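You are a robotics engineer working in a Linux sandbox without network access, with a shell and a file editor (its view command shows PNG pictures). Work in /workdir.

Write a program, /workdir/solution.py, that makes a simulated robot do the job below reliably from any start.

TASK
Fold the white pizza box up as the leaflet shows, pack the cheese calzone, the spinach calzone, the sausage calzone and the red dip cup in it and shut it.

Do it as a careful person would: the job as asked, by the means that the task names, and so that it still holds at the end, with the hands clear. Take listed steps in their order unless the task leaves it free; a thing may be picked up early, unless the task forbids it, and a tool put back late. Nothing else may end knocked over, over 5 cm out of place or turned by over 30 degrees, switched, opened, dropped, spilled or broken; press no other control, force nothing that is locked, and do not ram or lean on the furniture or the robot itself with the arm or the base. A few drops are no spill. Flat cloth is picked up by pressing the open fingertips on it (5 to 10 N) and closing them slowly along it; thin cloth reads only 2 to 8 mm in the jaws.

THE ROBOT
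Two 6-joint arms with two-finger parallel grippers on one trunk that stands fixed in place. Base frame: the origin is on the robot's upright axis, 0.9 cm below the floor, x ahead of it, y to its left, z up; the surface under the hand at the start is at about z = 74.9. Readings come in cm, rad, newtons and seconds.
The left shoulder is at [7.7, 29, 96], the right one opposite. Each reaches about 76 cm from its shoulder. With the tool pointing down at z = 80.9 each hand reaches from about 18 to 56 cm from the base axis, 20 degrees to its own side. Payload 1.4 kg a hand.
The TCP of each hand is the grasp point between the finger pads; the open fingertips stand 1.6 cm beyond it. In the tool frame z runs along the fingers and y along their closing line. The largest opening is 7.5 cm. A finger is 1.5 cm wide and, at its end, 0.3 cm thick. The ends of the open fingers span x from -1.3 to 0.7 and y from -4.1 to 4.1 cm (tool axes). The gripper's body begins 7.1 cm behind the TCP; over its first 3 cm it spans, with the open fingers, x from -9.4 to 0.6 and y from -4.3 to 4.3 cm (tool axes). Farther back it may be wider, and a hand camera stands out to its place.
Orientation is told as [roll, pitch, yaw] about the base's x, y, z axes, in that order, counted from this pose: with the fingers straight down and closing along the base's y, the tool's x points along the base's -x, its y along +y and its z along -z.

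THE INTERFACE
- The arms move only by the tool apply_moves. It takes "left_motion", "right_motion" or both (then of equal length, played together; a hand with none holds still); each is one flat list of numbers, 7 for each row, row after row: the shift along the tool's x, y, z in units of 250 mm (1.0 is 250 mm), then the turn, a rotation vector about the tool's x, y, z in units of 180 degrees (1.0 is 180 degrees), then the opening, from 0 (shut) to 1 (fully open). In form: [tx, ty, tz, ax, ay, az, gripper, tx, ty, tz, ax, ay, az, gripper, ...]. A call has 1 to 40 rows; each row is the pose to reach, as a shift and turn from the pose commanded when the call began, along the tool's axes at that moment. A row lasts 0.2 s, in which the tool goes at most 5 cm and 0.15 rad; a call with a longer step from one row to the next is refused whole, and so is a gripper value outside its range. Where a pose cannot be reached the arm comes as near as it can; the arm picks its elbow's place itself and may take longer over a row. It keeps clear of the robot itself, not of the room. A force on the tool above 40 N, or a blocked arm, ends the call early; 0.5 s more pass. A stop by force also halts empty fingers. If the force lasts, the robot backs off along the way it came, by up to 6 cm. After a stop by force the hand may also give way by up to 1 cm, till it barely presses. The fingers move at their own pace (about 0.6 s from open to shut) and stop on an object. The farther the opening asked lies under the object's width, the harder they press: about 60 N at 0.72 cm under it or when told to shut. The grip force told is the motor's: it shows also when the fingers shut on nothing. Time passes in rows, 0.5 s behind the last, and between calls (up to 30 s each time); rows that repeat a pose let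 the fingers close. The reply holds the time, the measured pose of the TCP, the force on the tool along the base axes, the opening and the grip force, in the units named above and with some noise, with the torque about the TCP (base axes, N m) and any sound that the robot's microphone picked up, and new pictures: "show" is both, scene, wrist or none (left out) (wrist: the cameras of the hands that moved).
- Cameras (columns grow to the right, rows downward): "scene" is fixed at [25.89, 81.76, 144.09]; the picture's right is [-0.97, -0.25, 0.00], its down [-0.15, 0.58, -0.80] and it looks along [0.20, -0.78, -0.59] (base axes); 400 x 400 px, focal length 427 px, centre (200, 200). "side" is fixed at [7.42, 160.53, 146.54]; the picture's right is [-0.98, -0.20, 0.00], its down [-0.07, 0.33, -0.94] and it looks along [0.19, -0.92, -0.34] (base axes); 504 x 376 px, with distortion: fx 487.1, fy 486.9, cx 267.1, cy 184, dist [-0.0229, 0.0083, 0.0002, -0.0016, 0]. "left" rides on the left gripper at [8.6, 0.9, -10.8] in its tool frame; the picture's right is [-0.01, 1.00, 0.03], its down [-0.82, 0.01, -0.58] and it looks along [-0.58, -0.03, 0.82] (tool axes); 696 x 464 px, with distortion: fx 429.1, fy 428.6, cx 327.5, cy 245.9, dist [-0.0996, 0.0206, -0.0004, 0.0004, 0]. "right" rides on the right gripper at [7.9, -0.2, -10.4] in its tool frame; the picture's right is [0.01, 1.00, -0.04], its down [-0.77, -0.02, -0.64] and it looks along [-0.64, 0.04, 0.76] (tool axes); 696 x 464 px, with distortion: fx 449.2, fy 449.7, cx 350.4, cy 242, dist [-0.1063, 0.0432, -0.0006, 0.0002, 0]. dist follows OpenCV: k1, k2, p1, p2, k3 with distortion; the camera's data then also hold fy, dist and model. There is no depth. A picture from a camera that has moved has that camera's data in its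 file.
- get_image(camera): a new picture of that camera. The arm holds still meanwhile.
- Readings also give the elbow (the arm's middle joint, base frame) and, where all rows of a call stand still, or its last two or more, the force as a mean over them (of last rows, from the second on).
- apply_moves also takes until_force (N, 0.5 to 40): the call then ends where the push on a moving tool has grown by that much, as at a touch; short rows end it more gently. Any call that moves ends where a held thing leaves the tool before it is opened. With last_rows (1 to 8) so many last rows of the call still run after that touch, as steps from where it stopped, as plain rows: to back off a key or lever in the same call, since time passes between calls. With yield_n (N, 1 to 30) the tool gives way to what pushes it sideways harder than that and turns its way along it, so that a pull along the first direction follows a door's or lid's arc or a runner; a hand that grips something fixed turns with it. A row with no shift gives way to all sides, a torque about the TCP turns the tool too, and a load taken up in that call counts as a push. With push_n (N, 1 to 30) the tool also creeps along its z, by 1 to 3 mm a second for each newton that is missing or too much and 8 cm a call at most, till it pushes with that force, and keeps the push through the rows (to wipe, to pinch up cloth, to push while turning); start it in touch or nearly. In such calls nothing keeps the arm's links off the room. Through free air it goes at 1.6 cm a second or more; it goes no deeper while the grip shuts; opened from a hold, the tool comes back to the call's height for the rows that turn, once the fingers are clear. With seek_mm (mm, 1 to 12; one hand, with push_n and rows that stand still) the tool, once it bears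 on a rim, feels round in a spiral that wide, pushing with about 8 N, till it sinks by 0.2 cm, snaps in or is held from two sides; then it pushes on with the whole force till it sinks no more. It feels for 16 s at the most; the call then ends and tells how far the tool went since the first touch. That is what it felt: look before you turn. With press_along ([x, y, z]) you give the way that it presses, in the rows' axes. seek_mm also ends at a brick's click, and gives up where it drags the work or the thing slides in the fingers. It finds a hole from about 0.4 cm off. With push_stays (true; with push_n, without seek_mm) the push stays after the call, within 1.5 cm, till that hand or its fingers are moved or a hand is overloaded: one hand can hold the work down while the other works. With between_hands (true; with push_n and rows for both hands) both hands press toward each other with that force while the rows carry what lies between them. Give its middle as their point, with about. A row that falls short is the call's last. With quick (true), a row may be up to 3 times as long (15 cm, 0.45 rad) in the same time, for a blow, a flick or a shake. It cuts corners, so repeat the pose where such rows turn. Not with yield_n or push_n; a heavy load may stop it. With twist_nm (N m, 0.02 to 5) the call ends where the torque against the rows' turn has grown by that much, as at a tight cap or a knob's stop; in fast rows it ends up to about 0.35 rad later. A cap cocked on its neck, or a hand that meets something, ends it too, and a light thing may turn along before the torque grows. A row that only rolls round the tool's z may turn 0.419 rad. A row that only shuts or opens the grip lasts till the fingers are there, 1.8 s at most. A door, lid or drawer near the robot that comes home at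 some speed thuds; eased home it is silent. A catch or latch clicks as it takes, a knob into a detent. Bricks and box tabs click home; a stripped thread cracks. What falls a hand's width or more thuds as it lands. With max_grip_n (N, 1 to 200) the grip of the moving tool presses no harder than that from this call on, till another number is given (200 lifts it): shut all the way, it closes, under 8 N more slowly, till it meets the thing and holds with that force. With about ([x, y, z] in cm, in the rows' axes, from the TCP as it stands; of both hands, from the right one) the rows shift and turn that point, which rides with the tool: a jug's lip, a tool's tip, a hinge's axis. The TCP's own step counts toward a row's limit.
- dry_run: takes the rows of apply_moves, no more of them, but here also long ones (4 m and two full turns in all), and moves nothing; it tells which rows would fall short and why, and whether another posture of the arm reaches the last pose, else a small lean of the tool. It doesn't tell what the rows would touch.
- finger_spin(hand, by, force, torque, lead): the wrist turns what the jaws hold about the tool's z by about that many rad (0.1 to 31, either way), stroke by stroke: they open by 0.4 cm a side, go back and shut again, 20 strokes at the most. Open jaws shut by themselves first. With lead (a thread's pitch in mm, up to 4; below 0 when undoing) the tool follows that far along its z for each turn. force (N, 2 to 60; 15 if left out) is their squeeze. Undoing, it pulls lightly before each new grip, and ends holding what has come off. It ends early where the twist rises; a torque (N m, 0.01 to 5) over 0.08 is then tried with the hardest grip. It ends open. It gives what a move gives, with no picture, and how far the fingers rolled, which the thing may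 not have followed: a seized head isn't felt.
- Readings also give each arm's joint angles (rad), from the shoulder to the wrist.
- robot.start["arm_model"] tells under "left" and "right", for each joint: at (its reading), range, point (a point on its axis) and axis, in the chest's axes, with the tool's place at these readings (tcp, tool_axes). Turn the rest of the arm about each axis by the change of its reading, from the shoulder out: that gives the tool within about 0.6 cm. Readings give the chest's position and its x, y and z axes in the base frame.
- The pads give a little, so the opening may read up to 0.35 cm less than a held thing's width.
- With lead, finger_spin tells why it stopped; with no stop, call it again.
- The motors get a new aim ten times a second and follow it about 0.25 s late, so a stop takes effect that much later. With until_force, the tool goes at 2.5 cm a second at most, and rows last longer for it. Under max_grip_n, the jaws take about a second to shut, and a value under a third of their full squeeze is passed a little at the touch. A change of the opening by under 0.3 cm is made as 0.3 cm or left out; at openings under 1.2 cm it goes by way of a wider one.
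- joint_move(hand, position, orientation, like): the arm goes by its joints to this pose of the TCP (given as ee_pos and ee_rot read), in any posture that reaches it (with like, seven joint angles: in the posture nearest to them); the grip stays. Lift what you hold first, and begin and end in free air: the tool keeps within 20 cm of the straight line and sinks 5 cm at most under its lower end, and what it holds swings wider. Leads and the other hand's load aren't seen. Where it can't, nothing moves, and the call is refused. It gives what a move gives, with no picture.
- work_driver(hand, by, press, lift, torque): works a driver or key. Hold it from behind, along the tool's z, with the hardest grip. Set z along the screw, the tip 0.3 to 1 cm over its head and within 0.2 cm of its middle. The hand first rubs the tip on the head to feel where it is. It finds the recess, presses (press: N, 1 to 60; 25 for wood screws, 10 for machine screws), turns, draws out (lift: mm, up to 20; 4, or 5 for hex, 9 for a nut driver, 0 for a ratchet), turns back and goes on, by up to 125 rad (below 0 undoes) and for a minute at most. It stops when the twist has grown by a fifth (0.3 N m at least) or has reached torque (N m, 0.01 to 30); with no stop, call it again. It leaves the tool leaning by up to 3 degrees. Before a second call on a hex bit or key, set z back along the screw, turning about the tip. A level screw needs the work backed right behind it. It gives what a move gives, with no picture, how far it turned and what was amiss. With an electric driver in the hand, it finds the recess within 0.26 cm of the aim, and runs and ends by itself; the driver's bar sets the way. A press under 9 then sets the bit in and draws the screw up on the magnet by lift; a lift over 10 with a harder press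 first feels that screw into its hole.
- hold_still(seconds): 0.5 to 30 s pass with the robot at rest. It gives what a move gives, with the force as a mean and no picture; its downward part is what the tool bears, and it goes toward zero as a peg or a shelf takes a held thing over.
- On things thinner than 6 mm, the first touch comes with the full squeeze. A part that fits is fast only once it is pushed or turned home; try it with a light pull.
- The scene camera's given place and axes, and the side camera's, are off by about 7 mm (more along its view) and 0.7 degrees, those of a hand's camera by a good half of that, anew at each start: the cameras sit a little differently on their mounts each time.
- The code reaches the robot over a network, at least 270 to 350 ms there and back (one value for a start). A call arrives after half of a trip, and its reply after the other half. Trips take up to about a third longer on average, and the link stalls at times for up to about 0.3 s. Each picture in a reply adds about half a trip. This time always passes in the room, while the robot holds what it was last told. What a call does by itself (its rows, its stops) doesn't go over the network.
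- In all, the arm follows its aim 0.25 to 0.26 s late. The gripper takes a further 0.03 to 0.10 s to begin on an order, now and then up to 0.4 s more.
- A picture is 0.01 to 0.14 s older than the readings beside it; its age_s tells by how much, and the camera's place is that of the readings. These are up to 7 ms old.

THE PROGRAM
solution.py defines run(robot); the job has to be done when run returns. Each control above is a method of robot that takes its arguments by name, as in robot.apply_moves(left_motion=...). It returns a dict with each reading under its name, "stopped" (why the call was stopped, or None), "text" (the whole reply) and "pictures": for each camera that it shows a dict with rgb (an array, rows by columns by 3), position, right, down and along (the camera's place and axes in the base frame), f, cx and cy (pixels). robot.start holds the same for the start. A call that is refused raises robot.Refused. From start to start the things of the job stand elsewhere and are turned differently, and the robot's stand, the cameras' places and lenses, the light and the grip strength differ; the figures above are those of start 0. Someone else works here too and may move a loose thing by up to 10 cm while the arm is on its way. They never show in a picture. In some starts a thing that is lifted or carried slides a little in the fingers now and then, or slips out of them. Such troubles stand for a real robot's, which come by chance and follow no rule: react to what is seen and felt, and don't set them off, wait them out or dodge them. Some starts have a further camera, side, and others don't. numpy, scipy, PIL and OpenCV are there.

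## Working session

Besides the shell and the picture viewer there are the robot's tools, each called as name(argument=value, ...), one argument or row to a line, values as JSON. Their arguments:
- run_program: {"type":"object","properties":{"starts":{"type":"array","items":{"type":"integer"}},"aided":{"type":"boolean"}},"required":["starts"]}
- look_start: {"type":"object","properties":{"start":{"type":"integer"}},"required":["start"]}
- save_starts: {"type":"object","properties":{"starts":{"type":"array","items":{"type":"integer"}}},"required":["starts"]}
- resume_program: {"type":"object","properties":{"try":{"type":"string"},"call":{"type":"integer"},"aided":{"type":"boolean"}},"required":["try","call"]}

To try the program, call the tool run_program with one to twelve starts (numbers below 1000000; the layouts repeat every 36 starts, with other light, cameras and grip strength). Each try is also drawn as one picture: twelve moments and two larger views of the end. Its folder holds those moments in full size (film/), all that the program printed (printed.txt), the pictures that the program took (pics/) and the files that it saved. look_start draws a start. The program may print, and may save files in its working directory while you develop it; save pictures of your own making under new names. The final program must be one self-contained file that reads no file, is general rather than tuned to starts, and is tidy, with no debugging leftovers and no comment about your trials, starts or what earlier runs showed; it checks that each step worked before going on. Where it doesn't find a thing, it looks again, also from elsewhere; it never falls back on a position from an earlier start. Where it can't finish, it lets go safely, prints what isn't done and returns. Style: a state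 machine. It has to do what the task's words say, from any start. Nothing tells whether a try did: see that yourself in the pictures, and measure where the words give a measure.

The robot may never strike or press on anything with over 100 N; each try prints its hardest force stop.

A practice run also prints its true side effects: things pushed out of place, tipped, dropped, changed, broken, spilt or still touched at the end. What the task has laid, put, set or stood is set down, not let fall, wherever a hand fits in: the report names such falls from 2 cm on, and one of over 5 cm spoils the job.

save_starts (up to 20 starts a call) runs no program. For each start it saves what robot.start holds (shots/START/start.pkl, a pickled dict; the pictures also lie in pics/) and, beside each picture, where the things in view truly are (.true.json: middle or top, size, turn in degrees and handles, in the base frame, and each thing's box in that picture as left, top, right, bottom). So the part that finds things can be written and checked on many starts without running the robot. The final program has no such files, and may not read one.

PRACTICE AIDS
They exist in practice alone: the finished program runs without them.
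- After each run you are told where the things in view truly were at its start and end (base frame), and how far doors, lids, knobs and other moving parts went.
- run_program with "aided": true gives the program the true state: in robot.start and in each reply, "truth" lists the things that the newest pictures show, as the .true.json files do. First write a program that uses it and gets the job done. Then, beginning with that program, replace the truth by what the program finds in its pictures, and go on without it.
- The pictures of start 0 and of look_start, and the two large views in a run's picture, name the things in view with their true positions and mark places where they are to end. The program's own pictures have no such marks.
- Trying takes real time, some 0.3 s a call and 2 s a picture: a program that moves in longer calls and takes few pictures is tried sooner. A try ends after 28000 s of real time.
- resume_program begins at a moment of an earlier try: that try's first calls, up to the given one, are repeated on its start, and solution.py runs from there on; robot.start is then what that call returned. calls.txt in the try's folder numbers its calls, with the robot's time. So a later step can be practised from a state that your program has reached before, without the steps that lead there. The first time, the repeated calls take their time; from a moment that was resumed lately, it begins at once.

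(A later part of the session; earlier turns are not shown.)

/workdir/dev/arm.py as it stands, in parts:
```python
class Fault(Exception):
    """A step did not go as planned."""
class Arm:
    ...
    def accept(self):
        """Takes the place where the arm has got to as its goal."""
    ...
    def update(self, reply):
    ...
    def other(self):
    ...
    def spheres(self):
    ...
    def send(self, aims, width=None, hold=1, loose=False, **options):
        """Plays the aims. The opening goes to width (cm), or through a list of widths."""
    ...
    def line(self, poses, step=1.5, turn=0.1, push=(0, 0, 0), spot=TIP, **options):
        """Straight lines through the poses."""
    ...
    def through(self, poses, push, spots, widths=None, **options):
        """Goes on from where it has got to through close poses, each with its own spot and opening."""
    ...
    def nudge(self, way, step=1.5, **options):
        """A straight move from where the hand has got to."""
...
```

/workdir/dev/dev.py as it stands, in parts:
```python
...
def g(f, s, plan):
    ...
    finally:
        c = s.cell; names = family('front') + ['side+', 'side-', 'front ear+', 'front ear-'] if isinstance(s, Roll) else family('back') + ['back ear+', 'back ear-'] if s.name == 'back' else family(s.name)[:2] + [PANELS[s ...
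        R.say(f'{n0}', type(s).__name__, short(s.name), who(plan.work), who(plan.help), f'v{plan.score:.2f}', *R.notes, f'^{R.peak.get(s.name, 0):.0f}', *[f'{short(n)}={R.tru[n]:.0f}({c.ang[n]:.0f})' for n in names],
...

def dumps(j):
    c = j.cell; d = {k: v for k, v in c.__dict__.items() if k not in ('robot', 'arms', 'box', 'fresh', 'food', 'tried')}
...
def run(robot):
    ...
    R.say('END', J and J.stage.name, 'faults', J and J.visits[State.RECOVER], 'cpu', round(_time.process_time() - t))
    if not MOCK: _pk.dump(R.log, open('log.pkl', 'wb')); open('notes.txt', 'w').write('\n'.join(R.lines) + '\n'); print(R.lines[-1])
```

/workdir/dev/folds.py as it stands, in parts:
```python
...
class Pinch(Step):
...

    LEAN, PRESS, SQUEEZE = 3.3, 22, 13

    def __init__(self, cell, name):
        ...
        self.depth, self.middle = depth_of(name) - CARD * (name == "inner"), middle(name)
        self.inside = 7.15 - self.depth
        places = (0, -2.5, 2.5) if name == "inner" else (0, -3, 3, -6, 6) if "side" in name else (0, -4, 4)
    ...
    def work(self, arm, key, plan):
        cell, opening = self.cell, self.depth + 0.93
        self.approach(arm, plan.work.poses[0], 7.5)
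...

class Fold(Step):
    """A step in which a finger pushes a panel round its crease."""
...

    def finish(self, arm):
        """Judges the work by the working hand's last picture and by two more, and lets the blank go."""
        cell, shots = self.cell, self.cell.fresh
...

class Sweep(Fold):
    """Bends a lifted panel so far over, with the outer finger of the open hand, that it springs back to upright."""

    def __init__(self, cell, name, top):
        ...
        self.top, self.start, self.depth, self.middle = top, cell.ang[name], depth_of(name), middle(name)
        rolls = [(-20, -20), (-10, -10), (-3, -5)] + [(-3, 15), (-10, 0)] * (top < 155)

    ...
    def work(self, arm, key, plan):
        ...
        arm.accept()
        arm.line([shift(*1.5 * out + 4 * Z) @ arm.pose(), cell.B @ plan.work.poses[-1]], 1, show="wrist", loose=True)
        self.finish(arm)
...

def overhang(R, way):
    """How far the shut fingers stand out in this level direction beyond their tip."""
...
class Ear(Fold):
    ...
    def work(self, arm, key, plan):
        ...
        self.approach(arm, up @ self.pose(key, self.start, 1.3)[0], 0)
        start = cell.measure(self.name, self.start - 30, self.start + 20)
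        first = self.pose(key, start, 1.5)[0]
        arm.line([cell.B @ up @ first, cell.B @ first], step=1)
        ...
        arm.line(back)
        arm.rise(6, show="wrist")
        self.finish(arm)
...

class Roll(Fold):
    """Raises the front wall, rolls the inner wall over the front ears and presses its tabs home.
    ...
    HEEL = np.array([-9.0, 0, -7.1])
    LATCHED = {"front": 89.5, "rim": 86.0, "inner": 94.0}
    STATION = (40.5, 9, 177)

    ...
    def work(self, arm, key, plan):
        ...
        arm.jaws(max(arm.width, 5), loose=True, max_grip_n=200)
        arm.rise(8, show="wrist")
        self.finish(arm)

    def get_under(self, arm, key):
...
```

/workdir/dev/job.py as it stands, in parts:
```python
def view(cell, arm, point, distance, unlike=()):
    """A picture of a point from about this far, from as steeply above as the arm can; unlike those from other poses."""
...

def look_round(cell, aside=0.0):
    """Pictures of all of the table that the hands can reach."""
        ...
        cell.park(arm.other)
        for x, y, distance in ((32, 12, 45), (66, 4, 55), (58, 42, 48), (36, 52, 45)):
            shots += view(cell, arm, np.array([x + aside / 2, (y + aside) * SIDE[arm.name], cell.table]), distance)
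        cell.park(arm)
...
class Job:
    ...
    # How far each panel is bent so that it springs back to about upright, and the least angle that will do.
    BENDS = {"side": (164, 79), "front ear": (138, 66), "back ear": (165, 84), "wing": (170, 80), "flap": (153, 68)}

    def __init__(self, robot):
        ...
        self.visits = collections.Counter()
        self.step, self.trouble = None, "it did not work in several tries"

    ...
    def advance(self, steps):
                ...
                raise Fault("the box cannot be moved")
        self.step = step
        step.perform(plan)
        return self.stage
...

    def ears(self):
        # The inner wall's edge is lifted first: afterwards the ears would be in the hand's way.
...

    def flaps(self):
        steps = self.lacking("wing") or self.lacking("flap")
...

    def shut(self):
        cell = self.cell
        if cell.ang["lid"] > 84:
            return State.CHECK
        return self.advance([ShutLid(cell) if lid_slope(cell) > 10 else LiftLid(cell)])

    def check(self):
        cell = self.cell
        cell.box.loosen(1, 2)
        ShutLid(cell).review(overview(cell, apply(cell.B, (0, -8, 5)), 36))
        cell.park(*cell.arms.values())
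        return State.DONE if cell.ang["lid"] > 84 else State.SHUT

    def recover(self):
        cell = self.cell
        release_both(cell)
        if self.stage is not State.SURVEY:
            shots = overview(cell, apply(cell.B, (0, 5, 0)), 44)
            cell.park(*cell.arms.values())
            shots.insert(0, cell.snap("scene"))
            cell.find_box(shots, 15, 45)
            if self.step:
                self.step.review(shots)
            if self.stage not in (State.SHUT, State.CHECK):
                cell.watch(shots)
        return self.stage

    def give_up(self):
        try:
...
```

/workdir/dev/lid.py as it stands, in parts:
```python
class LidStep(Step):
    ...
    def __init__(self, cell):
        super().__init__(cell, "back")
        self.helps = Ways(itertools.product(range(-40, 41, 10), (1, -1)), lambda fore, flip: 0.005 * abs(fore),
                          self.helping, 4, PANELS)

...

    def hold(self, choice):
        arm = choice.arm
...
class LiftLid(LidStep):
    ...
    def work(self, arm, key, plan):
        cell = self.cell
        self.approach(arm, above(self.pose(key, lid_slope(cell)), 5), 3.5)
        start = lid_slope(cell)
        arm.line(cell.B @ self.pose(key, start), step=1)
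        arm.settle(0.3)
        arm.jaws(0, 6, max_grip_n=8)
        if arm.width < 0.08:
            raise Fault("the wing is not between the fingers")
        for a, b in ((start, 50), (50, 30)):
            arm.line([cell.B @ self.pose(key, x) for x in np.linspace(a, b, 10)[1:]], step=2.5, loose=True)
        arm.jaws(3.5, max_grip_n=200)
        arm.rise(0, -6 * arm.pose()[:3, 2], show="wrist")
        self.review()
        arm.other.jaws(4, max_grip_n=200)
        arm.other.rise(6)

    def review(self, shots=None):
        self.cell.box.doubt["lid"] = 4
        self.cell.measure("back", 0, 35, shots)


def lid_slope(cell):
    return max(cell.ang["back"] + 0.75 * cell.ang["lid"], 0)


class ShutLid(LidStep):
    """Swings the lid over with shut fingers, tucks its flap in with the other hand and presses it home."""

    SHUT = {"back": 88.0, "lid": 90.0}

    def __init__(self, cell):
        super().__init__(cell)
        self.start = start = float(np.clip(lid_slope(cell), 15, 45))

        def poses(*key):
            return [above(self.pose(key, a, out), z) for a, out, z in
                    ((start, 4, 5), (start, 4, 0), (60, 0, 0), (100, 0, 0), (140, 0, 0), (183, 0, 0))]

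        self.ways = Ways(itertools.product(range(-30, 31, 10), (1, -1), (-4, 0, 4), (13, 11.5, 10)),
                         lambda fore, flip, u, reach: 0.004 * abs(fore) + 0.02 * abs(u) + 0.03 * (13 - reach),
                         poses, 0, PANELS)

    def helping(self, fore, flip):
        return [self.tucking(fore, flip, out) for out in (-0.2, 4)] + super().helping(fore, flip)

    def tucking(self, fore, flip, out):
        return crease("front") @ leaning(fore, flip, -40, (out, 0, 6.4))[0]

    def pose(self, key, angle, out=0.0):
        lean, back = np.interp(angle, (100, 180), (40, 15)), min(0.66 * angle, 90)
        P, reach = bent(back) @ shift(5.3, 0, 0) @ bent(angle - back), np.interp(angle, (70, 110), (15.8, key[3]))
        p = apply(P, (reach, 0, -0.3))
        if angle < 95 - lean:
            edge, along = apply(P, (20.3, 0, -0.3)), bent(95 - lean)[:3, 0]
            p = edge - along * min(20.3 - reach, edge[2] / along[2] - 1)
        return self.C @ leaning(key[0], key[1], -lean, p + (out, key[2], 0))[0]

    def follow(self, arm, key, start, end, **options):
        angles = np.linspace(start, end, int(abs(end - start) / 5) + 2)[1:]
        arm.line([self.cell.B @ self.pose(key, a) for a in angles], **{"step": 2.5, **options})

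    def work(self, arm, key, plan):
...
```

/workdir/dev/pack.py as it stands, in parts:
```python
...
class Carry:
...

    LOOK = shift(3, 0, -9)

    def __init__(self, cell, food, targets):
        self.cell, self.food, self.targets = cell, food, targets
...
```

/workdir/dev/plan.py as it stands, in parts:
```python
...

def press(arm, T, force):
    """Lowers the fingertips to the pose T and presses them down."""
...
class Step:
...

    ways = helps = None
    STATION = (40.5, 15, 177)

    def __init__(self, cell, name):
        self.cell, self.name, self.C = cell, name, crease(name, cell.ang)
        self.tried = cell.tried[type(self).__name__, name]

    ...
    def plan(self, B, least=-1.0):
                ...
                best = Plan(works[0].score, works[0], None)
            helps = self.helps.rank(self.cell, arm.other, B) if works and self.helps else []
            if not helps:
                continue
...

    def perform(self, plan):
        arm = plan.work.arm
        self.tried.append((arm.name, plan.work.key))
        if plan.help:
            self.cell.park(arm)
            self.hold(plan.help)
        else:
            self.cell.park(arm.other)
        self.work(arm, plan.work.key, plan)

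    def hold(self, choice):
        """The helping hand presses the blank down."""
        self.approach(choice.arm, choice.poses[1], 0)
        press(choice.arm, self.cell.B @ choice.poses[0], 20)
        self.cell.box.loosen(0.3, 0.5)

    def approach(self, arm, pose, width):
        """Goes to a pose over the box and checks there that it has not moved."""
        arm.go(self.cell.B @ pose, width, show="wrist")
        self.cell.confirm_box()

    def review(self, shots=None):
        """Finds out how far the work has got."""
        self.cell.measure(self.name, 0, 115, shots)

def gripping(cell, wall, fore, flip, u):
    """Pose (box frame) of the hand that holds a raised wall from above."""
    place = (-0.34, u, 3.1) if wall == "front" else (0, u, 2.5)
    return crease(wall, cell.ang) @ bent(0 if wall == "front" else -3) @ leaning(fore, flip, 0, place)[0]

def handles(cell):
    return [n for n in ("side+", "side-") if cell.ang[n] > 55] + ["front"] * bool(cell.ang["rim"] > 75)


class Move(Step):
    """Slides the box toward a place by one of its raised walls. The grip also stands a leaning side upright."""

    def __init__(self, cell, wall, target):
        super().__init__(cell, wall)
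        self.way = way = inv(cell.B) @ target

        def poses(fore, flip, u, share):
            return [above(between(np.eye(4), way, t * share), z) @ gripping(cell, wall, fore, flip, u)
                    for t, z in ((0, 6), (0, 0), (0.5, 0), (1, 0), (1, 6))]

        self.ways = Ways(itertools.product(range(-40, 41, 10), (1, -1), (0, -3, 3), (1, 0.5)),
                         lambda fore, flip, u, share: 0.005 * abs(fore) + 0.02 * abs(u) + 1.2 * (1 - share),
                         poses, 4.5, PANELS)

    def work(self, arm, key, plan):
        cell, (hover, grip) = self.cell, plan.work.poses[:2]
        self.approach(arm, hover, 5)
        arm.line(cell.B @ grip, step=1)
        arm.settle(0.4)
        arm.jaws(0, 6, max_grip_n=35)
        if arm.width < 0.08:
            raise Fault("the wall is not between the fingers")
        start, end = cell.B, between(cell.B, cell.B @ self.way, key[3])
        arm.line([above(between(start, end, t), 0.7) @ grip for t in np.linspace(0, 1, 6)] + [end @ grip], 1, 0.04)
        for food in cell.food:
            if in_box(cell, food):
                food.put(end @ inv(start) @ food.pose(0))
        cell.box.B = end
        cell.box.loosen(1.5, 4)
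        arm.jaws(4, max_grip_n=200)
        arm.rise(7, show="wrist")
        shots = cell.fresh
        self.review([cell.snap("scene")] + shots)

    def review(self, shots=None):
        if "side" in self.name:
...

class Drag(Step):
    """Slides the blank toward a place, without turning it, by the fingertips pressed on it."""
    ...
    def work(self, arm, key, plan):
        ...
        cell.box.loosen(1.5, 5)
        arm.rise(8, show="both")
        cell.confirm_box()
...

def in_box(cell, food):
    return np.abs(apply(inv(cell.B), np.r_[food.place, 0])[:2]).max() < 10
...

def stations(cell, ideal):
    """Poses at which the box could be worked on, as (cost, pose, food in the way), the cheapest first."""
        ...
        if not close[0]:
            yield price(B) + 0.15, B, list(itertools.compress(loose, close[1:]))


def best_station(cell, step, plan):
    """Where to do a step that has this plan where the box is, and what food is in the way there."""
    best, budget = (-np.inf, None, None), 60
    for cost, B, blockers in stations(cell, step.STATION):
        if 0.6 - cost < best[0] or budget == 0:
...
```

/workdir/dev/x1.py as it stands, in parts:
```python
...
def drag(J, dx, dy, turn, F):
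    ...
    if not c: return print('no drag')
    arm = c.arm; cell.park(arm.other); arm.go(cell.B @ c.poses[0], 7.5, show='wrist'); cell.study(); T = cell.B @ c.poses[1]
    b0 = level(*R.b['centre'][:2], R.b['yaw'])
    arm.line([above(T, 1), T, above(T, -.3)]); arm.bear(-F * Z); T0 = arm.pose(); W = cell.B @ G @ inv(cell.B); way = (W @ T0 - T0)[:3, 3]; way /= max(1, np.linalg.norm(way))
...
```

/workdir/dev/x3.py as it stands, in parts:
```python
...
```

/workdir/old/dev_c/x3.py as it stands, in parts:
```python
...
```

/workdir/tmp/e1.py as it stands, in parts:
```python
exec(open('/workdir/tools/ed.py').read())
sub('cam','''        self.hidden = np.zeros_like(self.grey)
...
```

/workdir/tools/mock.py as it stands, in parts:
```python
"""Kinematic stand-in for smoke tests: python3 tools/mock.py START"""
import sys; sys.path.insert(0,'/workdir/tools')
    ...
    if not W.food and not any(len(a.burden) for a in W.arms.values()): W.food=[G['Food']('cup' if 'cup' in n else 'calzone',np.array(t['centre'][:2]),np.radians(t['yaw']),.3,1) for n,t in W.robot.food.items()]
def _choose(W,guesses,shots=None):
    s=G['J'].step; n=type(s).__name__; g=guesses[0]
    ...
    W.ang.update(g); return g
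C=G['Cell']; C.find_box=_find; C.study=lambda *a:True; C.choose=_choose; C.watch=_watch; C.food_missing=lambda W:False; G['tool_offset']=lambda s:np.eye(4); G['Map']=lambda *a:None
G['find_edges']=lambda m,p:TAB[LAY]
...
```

```bash
cd /workdir && python3 - <<'E'
exec(open('/workdir/tools/ed.py').read())
# ---- plan
sub('plan','''def press(arm, T, force):''','''def view(cell, arm, point, distance, width=0.0, slant=np.zeros(3)):
    """A picture of a point from about this far above, slanting either way along a direction as far as the arm can."""
    mount = cell.mounts[arm.name]
    sight = unit(mount[:3, :3] @ (0, -0.22 if width else -0.28, 1))

    def cost(*stance):
        return 0.6 * min(np.linalg.norm(STANCES[stance] @ sight + unit(Z + s * slant)) for s in (1, -1))

    def poses(*stance):
        R = STANCES[stance]
        return [inv(cell.B) @ frame(R, point - R @ (mount[:3, 3] + distance * sight))]

    choice = Ways(STANCES, cost, poses, width, margin=2).best(cell, arm)
    if not choice:
        return []
    cell.park(arm.other)
    arm.go(cell.B @ choice.poses[0], width, show="wrist")
    return cell.fresh


def press(arm, T, force):''')
sub('plan','''    ways = helps = None
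    STATION = (40.5, 15, 177)

    def __init__(self, cell, name):
        self.cell, self.name, self.C = cell, name, crease(name, cell.ang)
''','''    ways = helps = None
    STATION = (40.5, 15, 177)

    def __init__(self, cell, name):
        self.cell, self.name, self.C, self.changes = cell, name, crease(name, cell.ang), [name]
''')
sub('plan','''            helps = self.helps.rank(self.cell, arm.other, B) if works and self.helps else []
''','''            helps = [h for h in self.helps.rank(self.cell, arm.other, B) if not h.blockers] if works and self.helps else []
''')
cut('plan','    def perform(self, plan):','    def hold(','''    def perform(self, plan):
        cell, arm = self.cell, plan.work.arm
        self.tried.append((arm.name, plan.work.key))
        cell.park(arm if plan.help else arm.other)
        if plan.help:
            self.hold(plan.help)
        self.work(arm, plan.work.key, plan)
        if plan.help:
            arm.other.rise(7)
        cell.box.loosen(0.6, 1.5)
        self.review(arm)

    def review(self, arm):
        """Finds out from two pictures how far the work has got."""
        cell = self.cell
        T, low, high = box_blocks(cell.B, cell.ang)[self.name]
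        point = 0.75 * apply(T, (low + high) / 2) + 0.25 * cell.B[:3, 3]
        shots = [shot for slant in (0, 0.7) for shot in view(cell, arm, point, 36, slant=slant * self.H[:3, 0])
                 or view(cell, arm.other, point, 36, slant=slant * self.H[:3, 0])]
        cell.inspect(shots, self.changes)
        cell.watch(shots)

''')
cut('plan','''
    def review(self, shots=None):
        """Finds out how''','\n\ndef gripping','')
cut('plan','def gripping(','class Drag(','''def handles(cell):
    return [n for n in ("side+", "side-") if cell.ang[n] > 55]


class Move(Step):
    """Slides the box toward a place by one of its raised sides. The grip also stands a leaning side upright."""

    def __init__(self, cell, side, target):
        super().__init__(cell, side)
        self.way = way = inv(cell.B) @ target

        def poses(tilt, flip, u, share):
            grip = self.C @ bent(-3) @ leaning(tilt * flip, flip, 0, (0, u, 2.5))[0]
            return [above(between(np.eye(4), way, t * share), z) @ grip for t, z in ((0, 6), (0, 0), (0.5, 0), (1, 0), (1, 6))]

        self.ways = Ways(itertools.product(range(-40, 21, 10), (1, -1), (0, -3, 3), (1, 0.5)),
                         lambda tilt, flip, u, share: 0.005 * abs(tilt) + 0.02 * abs(u) + 1.2 * (1 - share),
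                         poses, 4.5, PANELS)

    def work(self, arm, key, plan):
        cell, (hover, grip) = self.cell, plan.work.poses[:2]
        self.approach(arm, hover, 5)
        arm.line(cell.B @ grip, step=1)
        arm.settle(0.4)
        arm.jaws(0, 6, max_grip_n=35)
        if arm.width < 0.08:
            raise Fault("the side is not between the fingers")
        start, end = cell.B, between(cell.B, cell.B @ self.way, key[3])
        if apart(start, end)[0] > 0.1 or apart(start, end)[1] > 0.01:
            arm.line([above(between(start, end, t), 0.7) @ grip for t in np.linspace(0, 1, 6)] + [end @ grip], 1, 0.04)
        for food in cell.food:
            if in_box(cell, food):
                food.put(end @ inv(start) @ food.pose(0))
        cell.box.B = end
        cell.box.loosen(1.5, 4)
        arm.jaws(4, max_grip_n=200)
        arm.rise(7)
        self.tried.clear()


''')
cut('plan','''        arm.rise(8, show="both")''','def in_box','''        arm.rise(8)


''')
sub('plan','''        super().__init__(cell, "back")
        way = apply''','''        super().__init__(cell, "back")
        self.changes = []
        way = apply''')
sub('plan','def stations(cell, ideal):','def stations(cell, ideal, effort):')
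sub('plan','yield price(B) + 0.15, B','yield price(B) + effort, B')
sub('plan','''def best_station(cell, step, plan):
    """Where to do a step that has this plan where the box is, and what food is in the way there."""''','''def best_station(cell, step, plan, effort):
    """Where to do a step that has this plan where the box is, if moving costs that effort; and what food is in the way."""''')
sub('plan','stations(cell, step.STATION):','stations(cell, step.STATION, effort):')
# ---- folds
sub('folds','LEAN, PRESS, SQUEEZE = 3.3, 22, 13','LEAN, PRESS, SQUEEZE = 3.3, 23, 14')
sub('folds','self.inside = 7.15 - self.depth','self.inside = 6.95 - self.depth')
cut('folds','''        cell, opening = self.cell, self.depth + 0.93''','class Fold(','''        cell = self.cell
        self.approach(arm, plan.work.poses[0], 7.5)
        T, spot = self.pose(key, 7.5, -self.inside, -self.LEAN)
        T = cell.B @ T
        arm.line(above(T, 2))
        arm.settle(0.2)
        arm.line([above(T, 1), T, above(T, -0.25)], step=0.8)
        arm.bear(-5 * Z, spot * (1, -0.1, 1), 2)
        arm.bear(-self.PRESS * Z, spot * (1, 0.6, 1))
        arm.send([arm.cmd] * 7, np.linspace(7.5, self.depth + 0.6, 8)[1:], loose=True)
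        arm.jaws(0, 4, loose=True, max_grip_n=self.SQUEEZE)
        if arm.width > self.depth - 0.8:
            spot, start = self.pose(key, arm.width, 0, 0)[1], arm.pose()
            rolls = key[3] * np.linspace(0, 1, 17) ** 1.4
            arm.through([hinge(apply(start, spot), -self.H[:3, 1], roll * DEG) @ start for roll in rolls],
                        -self.PRESS * Z, [spot] * len(rolls))
        arm.jaws(min(arm.width + 0.35, 7.5), loose=True, max_grip_n=200)
        arm.accept()
        arm.line([arm.pose()] * 2 + [above(arm.pose(), 1.2)], loose=True)
        arm.line([above(arm.pose(), 3), cell.B @ plan.work.poses[0]], width=7.5, loose=True)
        cell.ang[self.name] = 15


''')
cut('folds','''
    def finish(self, arm):''','\n\nclass Sweep','')
sub('folds','''        rolls = [(-20, -20)''','''        self.changes = family(name)
        rolls = [(-20, -20)''')
cut('folds','''cell.B @ plan.work.poses[-1]], 1, show="wrist", loose=True)''','def overhang','''cell.B @ plan.work.poses[-1]], 1, loose=True)
        cell.ang[self.name] = 85


''')
sub('folds','''        start = cell.measure(self.name, self.start - 30, self.start + 20)
''','''        start = cell.ang[self.name]
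''')
cut('folds','''        arm.rise(6, show="wrist")''','class Roll(','''        arm.rise(6)
        cell.ang[self.name] = 0.55 * self.top


''')
sub('folds','''    LATCHED = {"front": 89.5, "rim": 86.0, "inner": 94.0}
''','')
sub('folds','''        arm.rise(8, show="wrist")
        self.finish(arm)
''','''        arm.rise(8)
''')
cut('folds','''
    def review(self, shots=None):
        cell = self.cell
        held''',None,'')
# ---- job
cut('job','def view(','def look_round','''def overview(cell, point, distance):
    """Pictures of a point by both hands in turn."""
    return [shot for arm in cell.arms.values() for shot in view(cell, arm, point, distance)]


''')
sub('job','''        cell.park(arm.other)
        for x, y, distance''','''        for x, y, distance''')
sub('job','cell.table]), distance)','cell.table]), distance, 7.5)')
sub('job','''"side": (164, 79)''','''"side": (160, 74)''')
sub('job','''        self.step, self.trouble = None, "it did''','''        self.step, self.moves, self.trouble = None, [], "it did''')
sub('job','best_station(cell, step, plan)','best_station(cell, step, plan, 0.2 + 0.15 * len(self.moves))')
sub('job','''        self.step = step
        step.perform(plan)''','''        self.step, self.moves = step, self.moves + [step.name] if isinstance(step, (Move, Drag)) else []
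        step.perform(plan)''')
cut('job','    def ears(self):','    def flaps(','''    def leaning_sides(self, low, high):
        """The steps that stand the sides up whose angles lie beyond these bounds."""
        cell = self.cell
        return [Move(cell, name, cell.B) for name in handles(cell) if not low < cell.ang[name] < high and name not in self.moves]

    def ears(self):
        # The inner wall's edge is lifted first: afterwards the ears would be in the hand's way.
        if apply(unfold(self.cell.ang)["inner"], (0, -21.9, 0))[2] < 0.75:
            return self.advance([Pinch(self.cell, "inner")])
        steps = self.lacking("front ear", "back ear")
        # The ears of a side that leans inward would jam on the base.
        return self.advance(self.leaning_sides(72, 91.5) or steps) if steps else State.FRONT

    def front(self):
        if self.cell.box.latched:
            return State.FLAPS
        # The ears of a side that leans outward stand too high for the inner wall.
        return self.advance(self.leaning_sides(81, 100) or [Roll(self.cell)])

''')
cut('job','    def shut(self):','    def give_up(','''    def shut(self):
        cell = self.cell
        if cell.ang["lid"] > 84:
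            return State.CHECK
        return self.advance([ShutLid(cell) if lid_slope(cell) > 2.5 else LiftLid(cell)])

    def check(self):
        cell = self.cell
        cell.box.loosen(1, 2)
        cell.inspect(overview(cell, apply(cell.B, (0, -5, 5)), 36), ["lid"])
        cell.park(*cell.arms.values())
        return State.DONE if cell.ang["lid"] > 84 else State.SHUT

    def recover(self):
        cell = self.cell
        release_both(cell)
        if self.stage is not State.SURVEY:
            shots = overview(cell, apply(cell.B, (0, 5, 0)), 44)
            cell.park(*cell.arms.values())
            scene = cell.snap("scene")
            cell.find_box([scene] + shots, 15, 45)
            cell.inspect(shots, self.step.changes if self.step else [])
            cell.watch([scene] + shots)
        return self.stage

''')
cut('pack','''
    def review(self, shots=None):''',None,'')
sub('pack','''    LOOK = shift(3, 0, -9)
''','''    LOOK = shift(3, 0, -9)
    changes = ()
''')
open('dev/lid.py','w').write('''def lid_slope(cell):
    """The direction in which the lid's far edge lies from the back crease."""
    return cell.ang["back"] + 0.79 * cell.ang["lid"]


class LidStep(Step):
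    """Work on the lid, while the other hand holds the base down between the food."""

    STATION = (40, 7, 178)

    def __init__(self, cell):
        super().__init__(cell, "lid")
        self.C = crease("back")
        food = moved(inv(cell.B), np.vstack([f.spheres(cell.table) for f in cell.food]))
        spots = np.array([[(x, y, CARD / 2, 0)] for x in np.arange(-6, 6.1, 0.5) for y in np.arange(-3, 1.1, 0.5)])
        self.spot = apply(inv(crease("front")), spots[gap_between(spots, food).argmax(), 0, :3])
        self.helps = Ways(itertools.product(range(-30, 31, 10), (1, -1)), lambda fore, flip: 0.005 * abs(fore),
                          self.helping, 0, family("back"), 0.2)

    def helping(self, fore, flip):
        return [crease("front") @ leaning(fore, flip, -18, self.spot + z * Z)[0] for z in (0, 7)]

    def hold(self, choice):
        self.approach(choice.arm, choice.poses[-1], 0)
        T = self.cell.B @ choice.poses[-2]
        choice.arm.line(above(T, 3.5))
        choice.arm.settle(0.3)
        press(choice.arm, T, 14)


class LiftLid(LidStep):
    """Lifts the lid and the back wall by a wing, so that they stay high enough for a finger to get under them."""

    def __init__(self, cell):
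        super().__init__(cell)
        self.ways = Ways(itertools.product((1, -1), (29, 26), (1, -1), (-20, 0), (0, 10, 20)),
                         lambda wing, y, flip, first, last: 0.02 * (29 - y) + 0.005 * (first - last + 40),
                         lambda *key: [above(self.pose(key, 0), 5)] + [self.pose(key, t) for t in (0, 0.5, 1)], 3.5, PANELS)

    def pose(self, key, share):
        name = "wing+" if key[0] > 0 else "wing-"
        place = apply(unfold({"back": share * (50 + key[4] / 2), name: 92})[name], (12.1 * key[0], key[1], 0))
        lean = np.interp(share, (0, 1), key[3:])
        return aim(place, (0, np.tan(lean * DEG), -1), (0, key[2], 0), np.array([0, 0, 0.8]))

    def work(self, arm, key, plan):
        cell = self.cell
        self.approach(arm, plan.work.poses[0], 3.5)
        arm.line(cell.B @ self.pose(key, 0), step=1)
        arm.settle(0.3)
        arm.jaws(0, 6, max_grip_n=8)
        if arm.width < 0.08:
            raise Fault("the wing is not between the fingers")
        for a, b in ((0, 1), (1, 0.5)):
            arm.line([cell.B @ self.pose(key, t) for t in np.linspace(a, b, 10)[1:]], step=2.5, loose=True)
        arm.jaws(3.5, max_grip_n=200)
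        arm.rise(0, -6 * arm.pose()[:3, 2])
        cell.ang["back"] = 16


class ShutLid(LidStep):
    """Swings the lid over with shut fingers, tucks its flap in with the other hand and presses it home.

    The hand's path is told by the lid's slope, the sum of the two creases' angles.
    """

    def __init__(self, cell):
        slope = lid_slope(cell)
        self.start = start = min(slope / 0.93, 135) - 15 * (slope > 45)
        super().__init__(cell)

        def poses(*key):
            return ([above(self.pose(key, start, 3), z) for z in (7, 0)]
                    + [self.pose(key, a) for a in (60, 100, 140, 183) if a > start])

        self.ways = Ways(itertools.product(range(-30, 31, 10), (1, -1), (-4, 0, 4), (13, 11.5, 10)),
                         lambda fore, flip, u, reach: 0.004 * abs(fore) + 0.02 * abs(u) + 0.03 * (13 - reach),
                         poses, 0, PANELS)

    def helping(self, fore, flip):
        return ([self.tucking((fore, flip), *place) for place in ((1.5, 5.8), (-4, 7.5))]
                + super().helping(fore, flip) * (self.start < 100))

    def tucking(self, key, depth, height):
        return crease("front") @ leaning(*key, -40, (-depth, 0, height))[0]

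    def pose(self, key, angle, out=0.0):
        lean, back = np.interp(angle, (100, 180), (40, 15)), min(0.66 * angle, 90)
        P, reach = bent(back) @ shift(5.3, 0, 0) @ bent(angle - back), np.interp(angle, (70, 110), (15.8, key[3]))
        p = apply(P, (reach, 0, -0.3))
        if angle < 95 - lean:
            edge, along = apply(P, (20.3, 0, -0.3)), bent(95 - lean)[:3, 0]
            p = edge - along * min(20.3 - reach, edge[2] / along[2] - np.clip(edge[2] - 1.5, 0, 1))
        return self.C @ leaning(key[0], key[1], -lean, p + (out, key[2], 0))[0]

    def follow(self, arm, key, start, end, step=2.5, force=0.0):
        angles = np.linspace(start, end, int(abs(end - start) / 5) + 2)[1:]
        arm.accept()
        arm.line([self.cell.B @ self.pose(key, a) for a in angles], step, push=-force * Z)

    def hold(self, choice):
        if self.start < 100:
            super().hold(choice)

    def work(self, arm, key, plan):
        cell, helper = self.cell, arm.other
        self.approach(arm, plan.work.poses[0], 0)
        self.get_under(arm, key)
        if self.start < 100:
            self.follow(arm, key, self.start, 105)
            helper.rise(0, -9 * helper.pose()[:3, 2])
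            cell.ang.update(back=80, lid=25)
        helper.go(cell.B @ plan.help.poses[1], 0)
        helper.settle(0.3)
        self.follow(arm, key, max(self.start, 105), 166)
        cell.ang.update(back=90, lid=74)
        self.tuck(arm, key, plan.help.key)
        for angle in (177, 180, 183):
            self.follow(arm, key, angle - 3, angle, 0.4, 4)
        arm.bear(-15 * Z)
        self.follow(arm, key, 180, 135)
        cell.box.loosen(1, 2)

    def get_under(self, arm, key):
        """Brings the fingertips under the lid's far edge, along the table if that is low."""
        cell, out = self.cell, self.H[:3, 0]
        T = cell.B @ self.pose(key, self.start, 3)
        tip = apply(T, corner(T[:3, :3]))
        on_table = tip[2] < cell.table + 0.6 and cell.inland(tip) > 1
        arm.line(above(T, 2 * on_table))
        arm.settle(0.3)
        if on_table:
            touch_down(arm, above(T, cell.table - tip[2]), TIP)
        arm.nudge(-3 * out, 0.5, push=-(3 * out + Z) * on_table)

    def tuck(self, arm, key, grip):
        """The other hand pushes the flap in over the front wall and goes down with it."""
        helper, B = arm.other, self.cell.B
        for height, start, end in ((7.5, 166, 168), (6.6, 168, 172), (5.8, 172, 175)):
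            helper.line(B @ self.tucking(grip, 1.3, height), step=0.5, push=4 * B[:3, 1])
            self.follow(arm, key, start, end, 0.4, 4 * (end > 170))
        helper.line([B @ self.tucking(grip, depth, 6.6) for depth in (0, -4)])
''')
E
cat dev/x1.py | head -30; cat dev/x2.py | head -22
```

```text
def trial(J, s, arm, key, F, G, P=0, w1=.93, lean=3.3, top=15):
    cell = J.cell; name = s.name; D = s.depth; inside = s.inside; opening = D + w1
    arm.go(cell.B @ s.pose(key, 7.5, -inside, -lean, 7)[0], 7.5, show='wrist'); cell.box.loosen(.7, 1.5); cell.study()
    T, spot = s.pose(key, 7.5, -inside, -lean); T, out = cell.B @ T, s.H[:3, 0]
    arm.line(above(T, 2)); arm.settle(0.2)
    arm.line([above(T, 1), T, above(T, -0.25)], step=0.8)
    arm.bear(-5 * Z, spot * (1, -0.1, 1), 2)
    inward = max(0, 1.15 - (7.5 - opening) / 2)
    arm.send([shift(*-out * inward * t) @ arm.cmd for t in np.linspace(0, 1, 6)], np.linspace(7.5, opening, 7)[1:], loose=True)
    o = [f'g{arm.squeeze:.0f}']
    push = -F * Z - P * out
    arm.bear(push, spot * (1, 0.5, 1)); o.append(f'f{arm.force[2]:.0f}')
    arm.jaws(0, 6, max_grip_n=G, loose=True); o.append(f'w{arm.width - D:.1f}g{arm.squeeze:.0f}')
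    spot, start = s.pose(key, arm.width, 0, 0)[1], arm.pose(); part = np.linspace(0, top, 6)
    arm.through([hinge(apply(start, spot), -s.H[:3, 1], roll * DEG) @ start for roll in part], push, [spot] * len(part))
    o.append(f"w{arm.width - D:.1f}g{arm.squeeze:.0f}f{arm.force[2]:.0f} A{R.tru[name] + R.tru['rim'] * (name == 'inner'):.0f}")
    arm.jaws(arm.width + .35, loose=True, max_grip_n=200)
    arm.bear((0, 0, 0)); arm.accept()
    arm.line([above(arm.pose(), 1.2)] * 2, width=7.5, loose=True)
    arm.line(above(arm.pose(), 3))
    return '[' + ' '.join(o) + ']'


def drag(J, dx, dy, turn, F):
    cell = J.cell; G = level(dx, dy, 0) @ hinge(np.array([0, 8.5, 0]), Z, turn * DEG)
    c = Ways(itertools.product((0, 5, -5), (8.5, 4, 13), range(0, 360, 45)), lambda x, y, s: .03 * np.hypot(x, y - 8.5), lambda x, y, s: [A @ placed(rz(s * DEG) @ DOWN, np.array([x, y, CARD / 2])) for A in (shift(0, 0, 6), np.eye(4), G)], 7.5).best(cell, *cell.arms.values())
    if not c: return print('no drag')
    arm = c.arm; cell.park(arm.other); arm.go(cell.B @ c.poses[0], 7.5, show='wrist'); cell.study(); T = cell.B @ c.poses[1]
    b0 = level(*R.b['centre'][:2], R.b['yaw'])
    arm.line([above(T, 1), T, above(T, -.3)]); arm.bear(-F * Z); T0 = arm.pose(); W = cell.B @ G @ inv(cell.B); way = (W @ T0 - T0)[:3, 3]; way /= max(1, np.linalg.norm(way))
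def main(J):
    cell = J.cell; cell.box.B = level(40, 7, 180, 74.3); cell.leaflet = (np.eye(4), (56, -50, 0), (100, 50, 101)); L, Rr = cell.arms.values(); rng = np.random.default_rng(1); out = []; S = list(STANCES.values())
    def rows(C, Ts): return [float(v) for T in Ts for D in [inv(C) @ T] for v in (*(D[:3, 3] / 25), *(rotvec(D[:3, :3]) / np.pi), 1)]
    def rand(arm, lo, hi):
        while 1:
            T = frame(S[rng.integers(len(S))], rng.uniform(lo, hi)); q, m = arm.chain.ik(T)
            if m > .15 and Blocks(TRUNK).gap(arm_spheres(arm.chain, q, 7.5)) > 1.5: return T
    cell.park(L, Rr)
    for k in range(14):
        try: Rr.go(rand(Rr, (26, -8, 80), (46, 16, 88)), 7.5 * (k % 2))
        except Fault: continue
        SR = arm_spheres(Rr.chain, Rr.q, Rr.width); n = 0
        for _ in range(3000):
            A = rand(L, (26, 25, 80), (48, 42, 95)); B = frame(A[:3, :3], Rr.read[:3, 3] + rng.uniform((-18, -15, -3), (18, 5, 8))); ok = False
            for T in [between(L.cmd, A, t) for t in (.3, .6)] + [between(A, B, t) for t in np.linspace(0, 1, 40)]:
                q, m = L.chain.ik(T); s = arm_spheres(L.chain, q, 7.5); g = gap_between(s, SR)
                if m < .08 or Blocks(TRUNK).gap(s) < 1.5 or (g < 9 and apart(T, A)[0] < .01): break
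                if g < -.5: ok = True; B = T; break
            if ok:
                out.append((Rr.q.copy(), Rr.width, A, B, R.dry_run(left_motion=rows(L.cmd, [A, B]))['text'])); n += 1
                if n == 22: break
    _pk.dump(out, open('dry.pkl', 'wb')); print(out[0][-1])
```

```bash
cd /workdir && python3 - <<'E'
exec(open('/workdir/tools/ed.py').read())
sub('dev','''def dumps(j):''','''CASES = []; CHEAT = globals().get('CHEAT')
@patch(Cell, 'inspect')
def g(f, c, shots, names):
    if not MOCK:
        S = [{**{k: v for k, v in s.__dict__.items() if k not in ('rgb', 'grey', 'light', 'warmth')}, 'png': cv2.imencode('.png', s.rgb[:, :, ::-1])[1], 'hidden': cv2.imencode('.png', s.hidden.astype(np.uint8))[1]} for s in shots]
        CASES.append(dict(n=R.n, step=type(J.step).__name__, names=list(names), shots=S, tru=dict(R.tru), b=R.b, box=copy.deepcopy({k: v for k, v in c.box.__dict__.items() if k != 'errors'}),
                          weights={n: e.weights.copy() for n, e in c.box.errors.items()}, food=[dict(x.__dict__) for x in c.food], edges=c.edges, tfood=copy.deepcopy(R.food), leaflet=c.leaflet))
    try: f(c, shots, names)
    finally:
        bad = [n for n, a in c.ang.items() if abs(a - R.tru[n]) > (18 if n in ('rim', 'inner') else 8)] if R.b and not MOCK else []
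        if bad: R.say('  MISREAD', *[f'{short(n)}={R.tru[n]:.0f}({c.ang[n]:.0f})' for n in bad])
        if bad and CHEAT: c.box.assume(LATCHED if R.tru['rim'] > 65 and R.tru['front'] > 80 else {n: R.tru[n] for n in family('front')} if c.box.latched else {}); c.box.assume({n: R.tru[n] for n in bad if not (c.box.latched and n in LATCHED)})


def dumps(j):''')
sub('dev',"if s.name == 'back' else","if s.name == 'lid' else")
sub('dev',"_pk.dump(R.log, open('log.pkl', 'wb'));","_pk.dump(R.log, open('log.pkl', 'wb')); _pk.dump((robot.start['arm_model'], CASES), open('cases.pkl', 'wb'));")
s=open('tools/mock.py').read()
i=s.index('def _choose'); j=s.index("C=G['Cell']")
s=s[:i]+'''def _inspect(W,shots,names):
    s=G['J'].step; n=type(s).__name__
    if len(shots)<2: G['R'].say('FAULT few views',len(shots),n,names)
    if names: W.ang.update(G['LATCHED'] if n=='Roll' else {'back':6} if n=='LiftLid' else G['SHUT'] if names[0]=='lid' else {names[0]:19 if n=='Pinch' else 87 if n=='Move' else .655*(s.top-5)-11.5})
'''+s[j:]
s=s.replace('C.choose=_choose','C.inspect=_inspect').replace('13:5.8','14:5.8')
open('tools/mock.py','w').write(s)
open('dev/x4.py','w').write('''CHEAT = True
def main(J):
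    cell = J.cell; J.visit(State.SURVEY)
    for name in ('side+', 'side-', 'inner', 'wing-', 'wing+', 'flap'):
        s = J.step = Pinch(cell, name); plan = s.plan(cell.B)
        if plan.score < 0.2 or plan.work.blockers: continue
        R.log[-1]['state'] = dumps(J)
        try: s.perform(plan)
        except Fault as e: R.say('FAULT', e); release_both(cell)
''')
open('dev/x3.py','a').write('CHEAT = True\n')
E
./mk x3 && time python3 tools/mock.py 1 | cut -c1-150 | tail -32; ./mk x4; python3 tools/mock.py 5 7
```

```text
[20] SURVEY [44.6 11.2 73.4] 159 ([44.6, 11.2, 73.4], 159.0) inland 20.4 ca[ 60. -38.] ca[69. 30.] ca[32. 38.] cu[ 30. -40.] [0. 0. 0.] [0. 0. 0.]
[33] 20 Pinch s+ r(-20,1,6,46)  v0.71 ^0 s+=0(19) be+=0(0) | 44.6 11.2 159
[54] 33 Sweep s+ l(0,1,0,-20,-20) r(-6,4,30,90,225) v0.70 sw159/7 ^0 s+=0(90) be+=0(0) | 44.6 11.2 159
[68] 54 Pinch s- r(40,-1,-3,46)  v0.52 ^0 s-=0(19) be-=0(0) | 44.6 11.2 159
[89] 68 Sweep s- r(40,-1,-3,-3,-5) l(6,0,42,270,180) v0.43 sw157/7 ^0 s-=0(90) be-=0(0) | 44.6 11.2 159
[103] 89 Pinch inner l(0,1,2.5,46)  v0.96 ^0 inner=0(19) rim=-0(0) | 44.6 11.2 159
[121] 103 Ear fe+ l(15,270,270) r(0,26,0,0,180) v0.91 sw142/6 ^0 fe+=-0(76) s+=0(90) | 44.6 11.2 159
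[139] 121 Ear be- r(30,90,270) l(0,-8,15,270,225) v0.74 sw169/7 ^0 be-=0(93) s-=0(90) | 44.6 11.2 159
[148] 139 Move s+ l(0,-1,0,1)  v1.00 ^0 s+=0(87) be+=0(0) | 45.5 15.0 177
[166] 148 Ear fe- l(15,0,270) r(0,26,15,135,180) v0.87 sw142/6 ^0 fe-=0(76) s-=0(90) | 45.5 15.0 177
[185] 166 Ear be+ l(0,0,90) r(-6,26,42,90,225) v0.83 sw168/7 ^0 be+=0(93) s+=0(87) | 45.5 15.0 177
[197] 185 Carry calzone [32. 38.] l(0,0,0,0,0,1) v0.89 to [ 11.1 -29.5]153 w4.7 d[-0.1  0.  -0. ] seen [ 11.1 -29.5] 1.0
[205] 197 Move s+ l(0,-1,-3,1)  v0.93 ^0 s+=0(87) be+=0(93) | 38.0 9.0 177
[245] 205 Roll front l(10,1,5) r(0,4,30,90,270) v0.51 sw174/8 sw262/5 ^0 front=-0(90) rim=-0(86) inner=0(94) s+=0(89) s-=0(89) fe+=-0(90) fe-=0(90) | 
[259] 245 Pinch w- r(0,-1,0,46)  v1.00 ^0 w-=0(19) | 38.0 9.0 177
[281] 259 Sweep w- r(20,1,0,-10,-10) l(6,18,15,315,90) v0.53 sw174/8 ^0 w-=0(97) | 38.0 9.0 177
[290] 281 Move s+ l(0,-1,-3,1)  v0.93 ^0 s+=0(87) be+=0(93) | 43.0 15.0 177
[304] 290 Pinch w+ r(-10,1,0,36)  v0.75 ^0 w+=0(19) | 43.0 15.0 177
[325] 304 Sweep w+ l(30,-1,0,-10,-10) r(6,34,42,90,180) v0.44 sw174/8 ^0 w+=0(97) | 43.0 15.0 177
[339] 325 Pinch flap r(0,-1,-4,46)  v0.94 ^0 flap=0(19) | 43.0 15.0 177
[360] 339 Sweep flap r(0,-1,0,-20,-20) l(0,18,30,0,225) v0.76 sw157/7 ^0 flap=0(85) | 43.0 15.0 177
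[372] 360 Carry cup [ 30. -40.] r(20,0,-15,0,0,25) v0.93 to [5.1 5.5]-150 w4.7 d[-0.1 -0.  -0. ] seen [5.1 5.5] 1.0
[385] 372 Carry calzone [36. 45.] l(0,0,0,0,0,2) v0.94 to [ 5.1 -3.1]90 w4.7 d[-0.1  0.  -0. ] seen [ 5.1 -3.1] 1.0
[398] 385 Carry calzone [ 60. -38.] r(0,-12,-40,0,0,2) v0.60 to [-5.1  3.3]-90 w4.7 d[-0.  0. -0.] seen [-5.1  3.3] 1.0
[411] 398 Carry calzone [69. 30.] l(0,-12,-45,0,0,3) v-0.36 to [ 0. 21.]90 w4.7 d[-0.   0.  -0.1] seen [ 0. 21.] 1.0
[423] 411 Carry calzone [42. -6.] l(0,0,-15,0,0,1) v0.72 to [-3.1 -5. ]180 w4.7 d[-0.1  0.  -0.1] seen [-3.1 -5. ] 1.0
[438] 423 LiftLid lid r(1,29,1,-20,0) l(-20,1) v0.90 ^0 back=-0(6) lid=0(0) flap=0(85) w+=0(97) w-=0(97) be+=0(93) be-=0(93) | 43.0 15.0 177
[466] 438 ShutLid lid r(20,-1,-4,13) l(-10,1) v0.84 ^0 back=-0(88) lid=0(90) flap=0(85) w+=0(97) w-=0(97) be+=0(93) be-=0(93) | 43.0 15.0 177
[471] CHECK [43.  15.  73.4] 177 ([44.6, 11.2, 73.4], 159.0) inland 18.4 cu[38. 10.] ca[38. 18.] ca[48. 11.] ca[46. 20.]
[471] END CHECK faults 0 cpu 23
5 [73] END SURVEY faults 0 cpu 2 moves 0 carries 0
7 [100] END SURVEY faults 0 cpu 2 moves 0 carries 0
real	0m18.864s
user	0m22.737s
sys	0m0.771s
```

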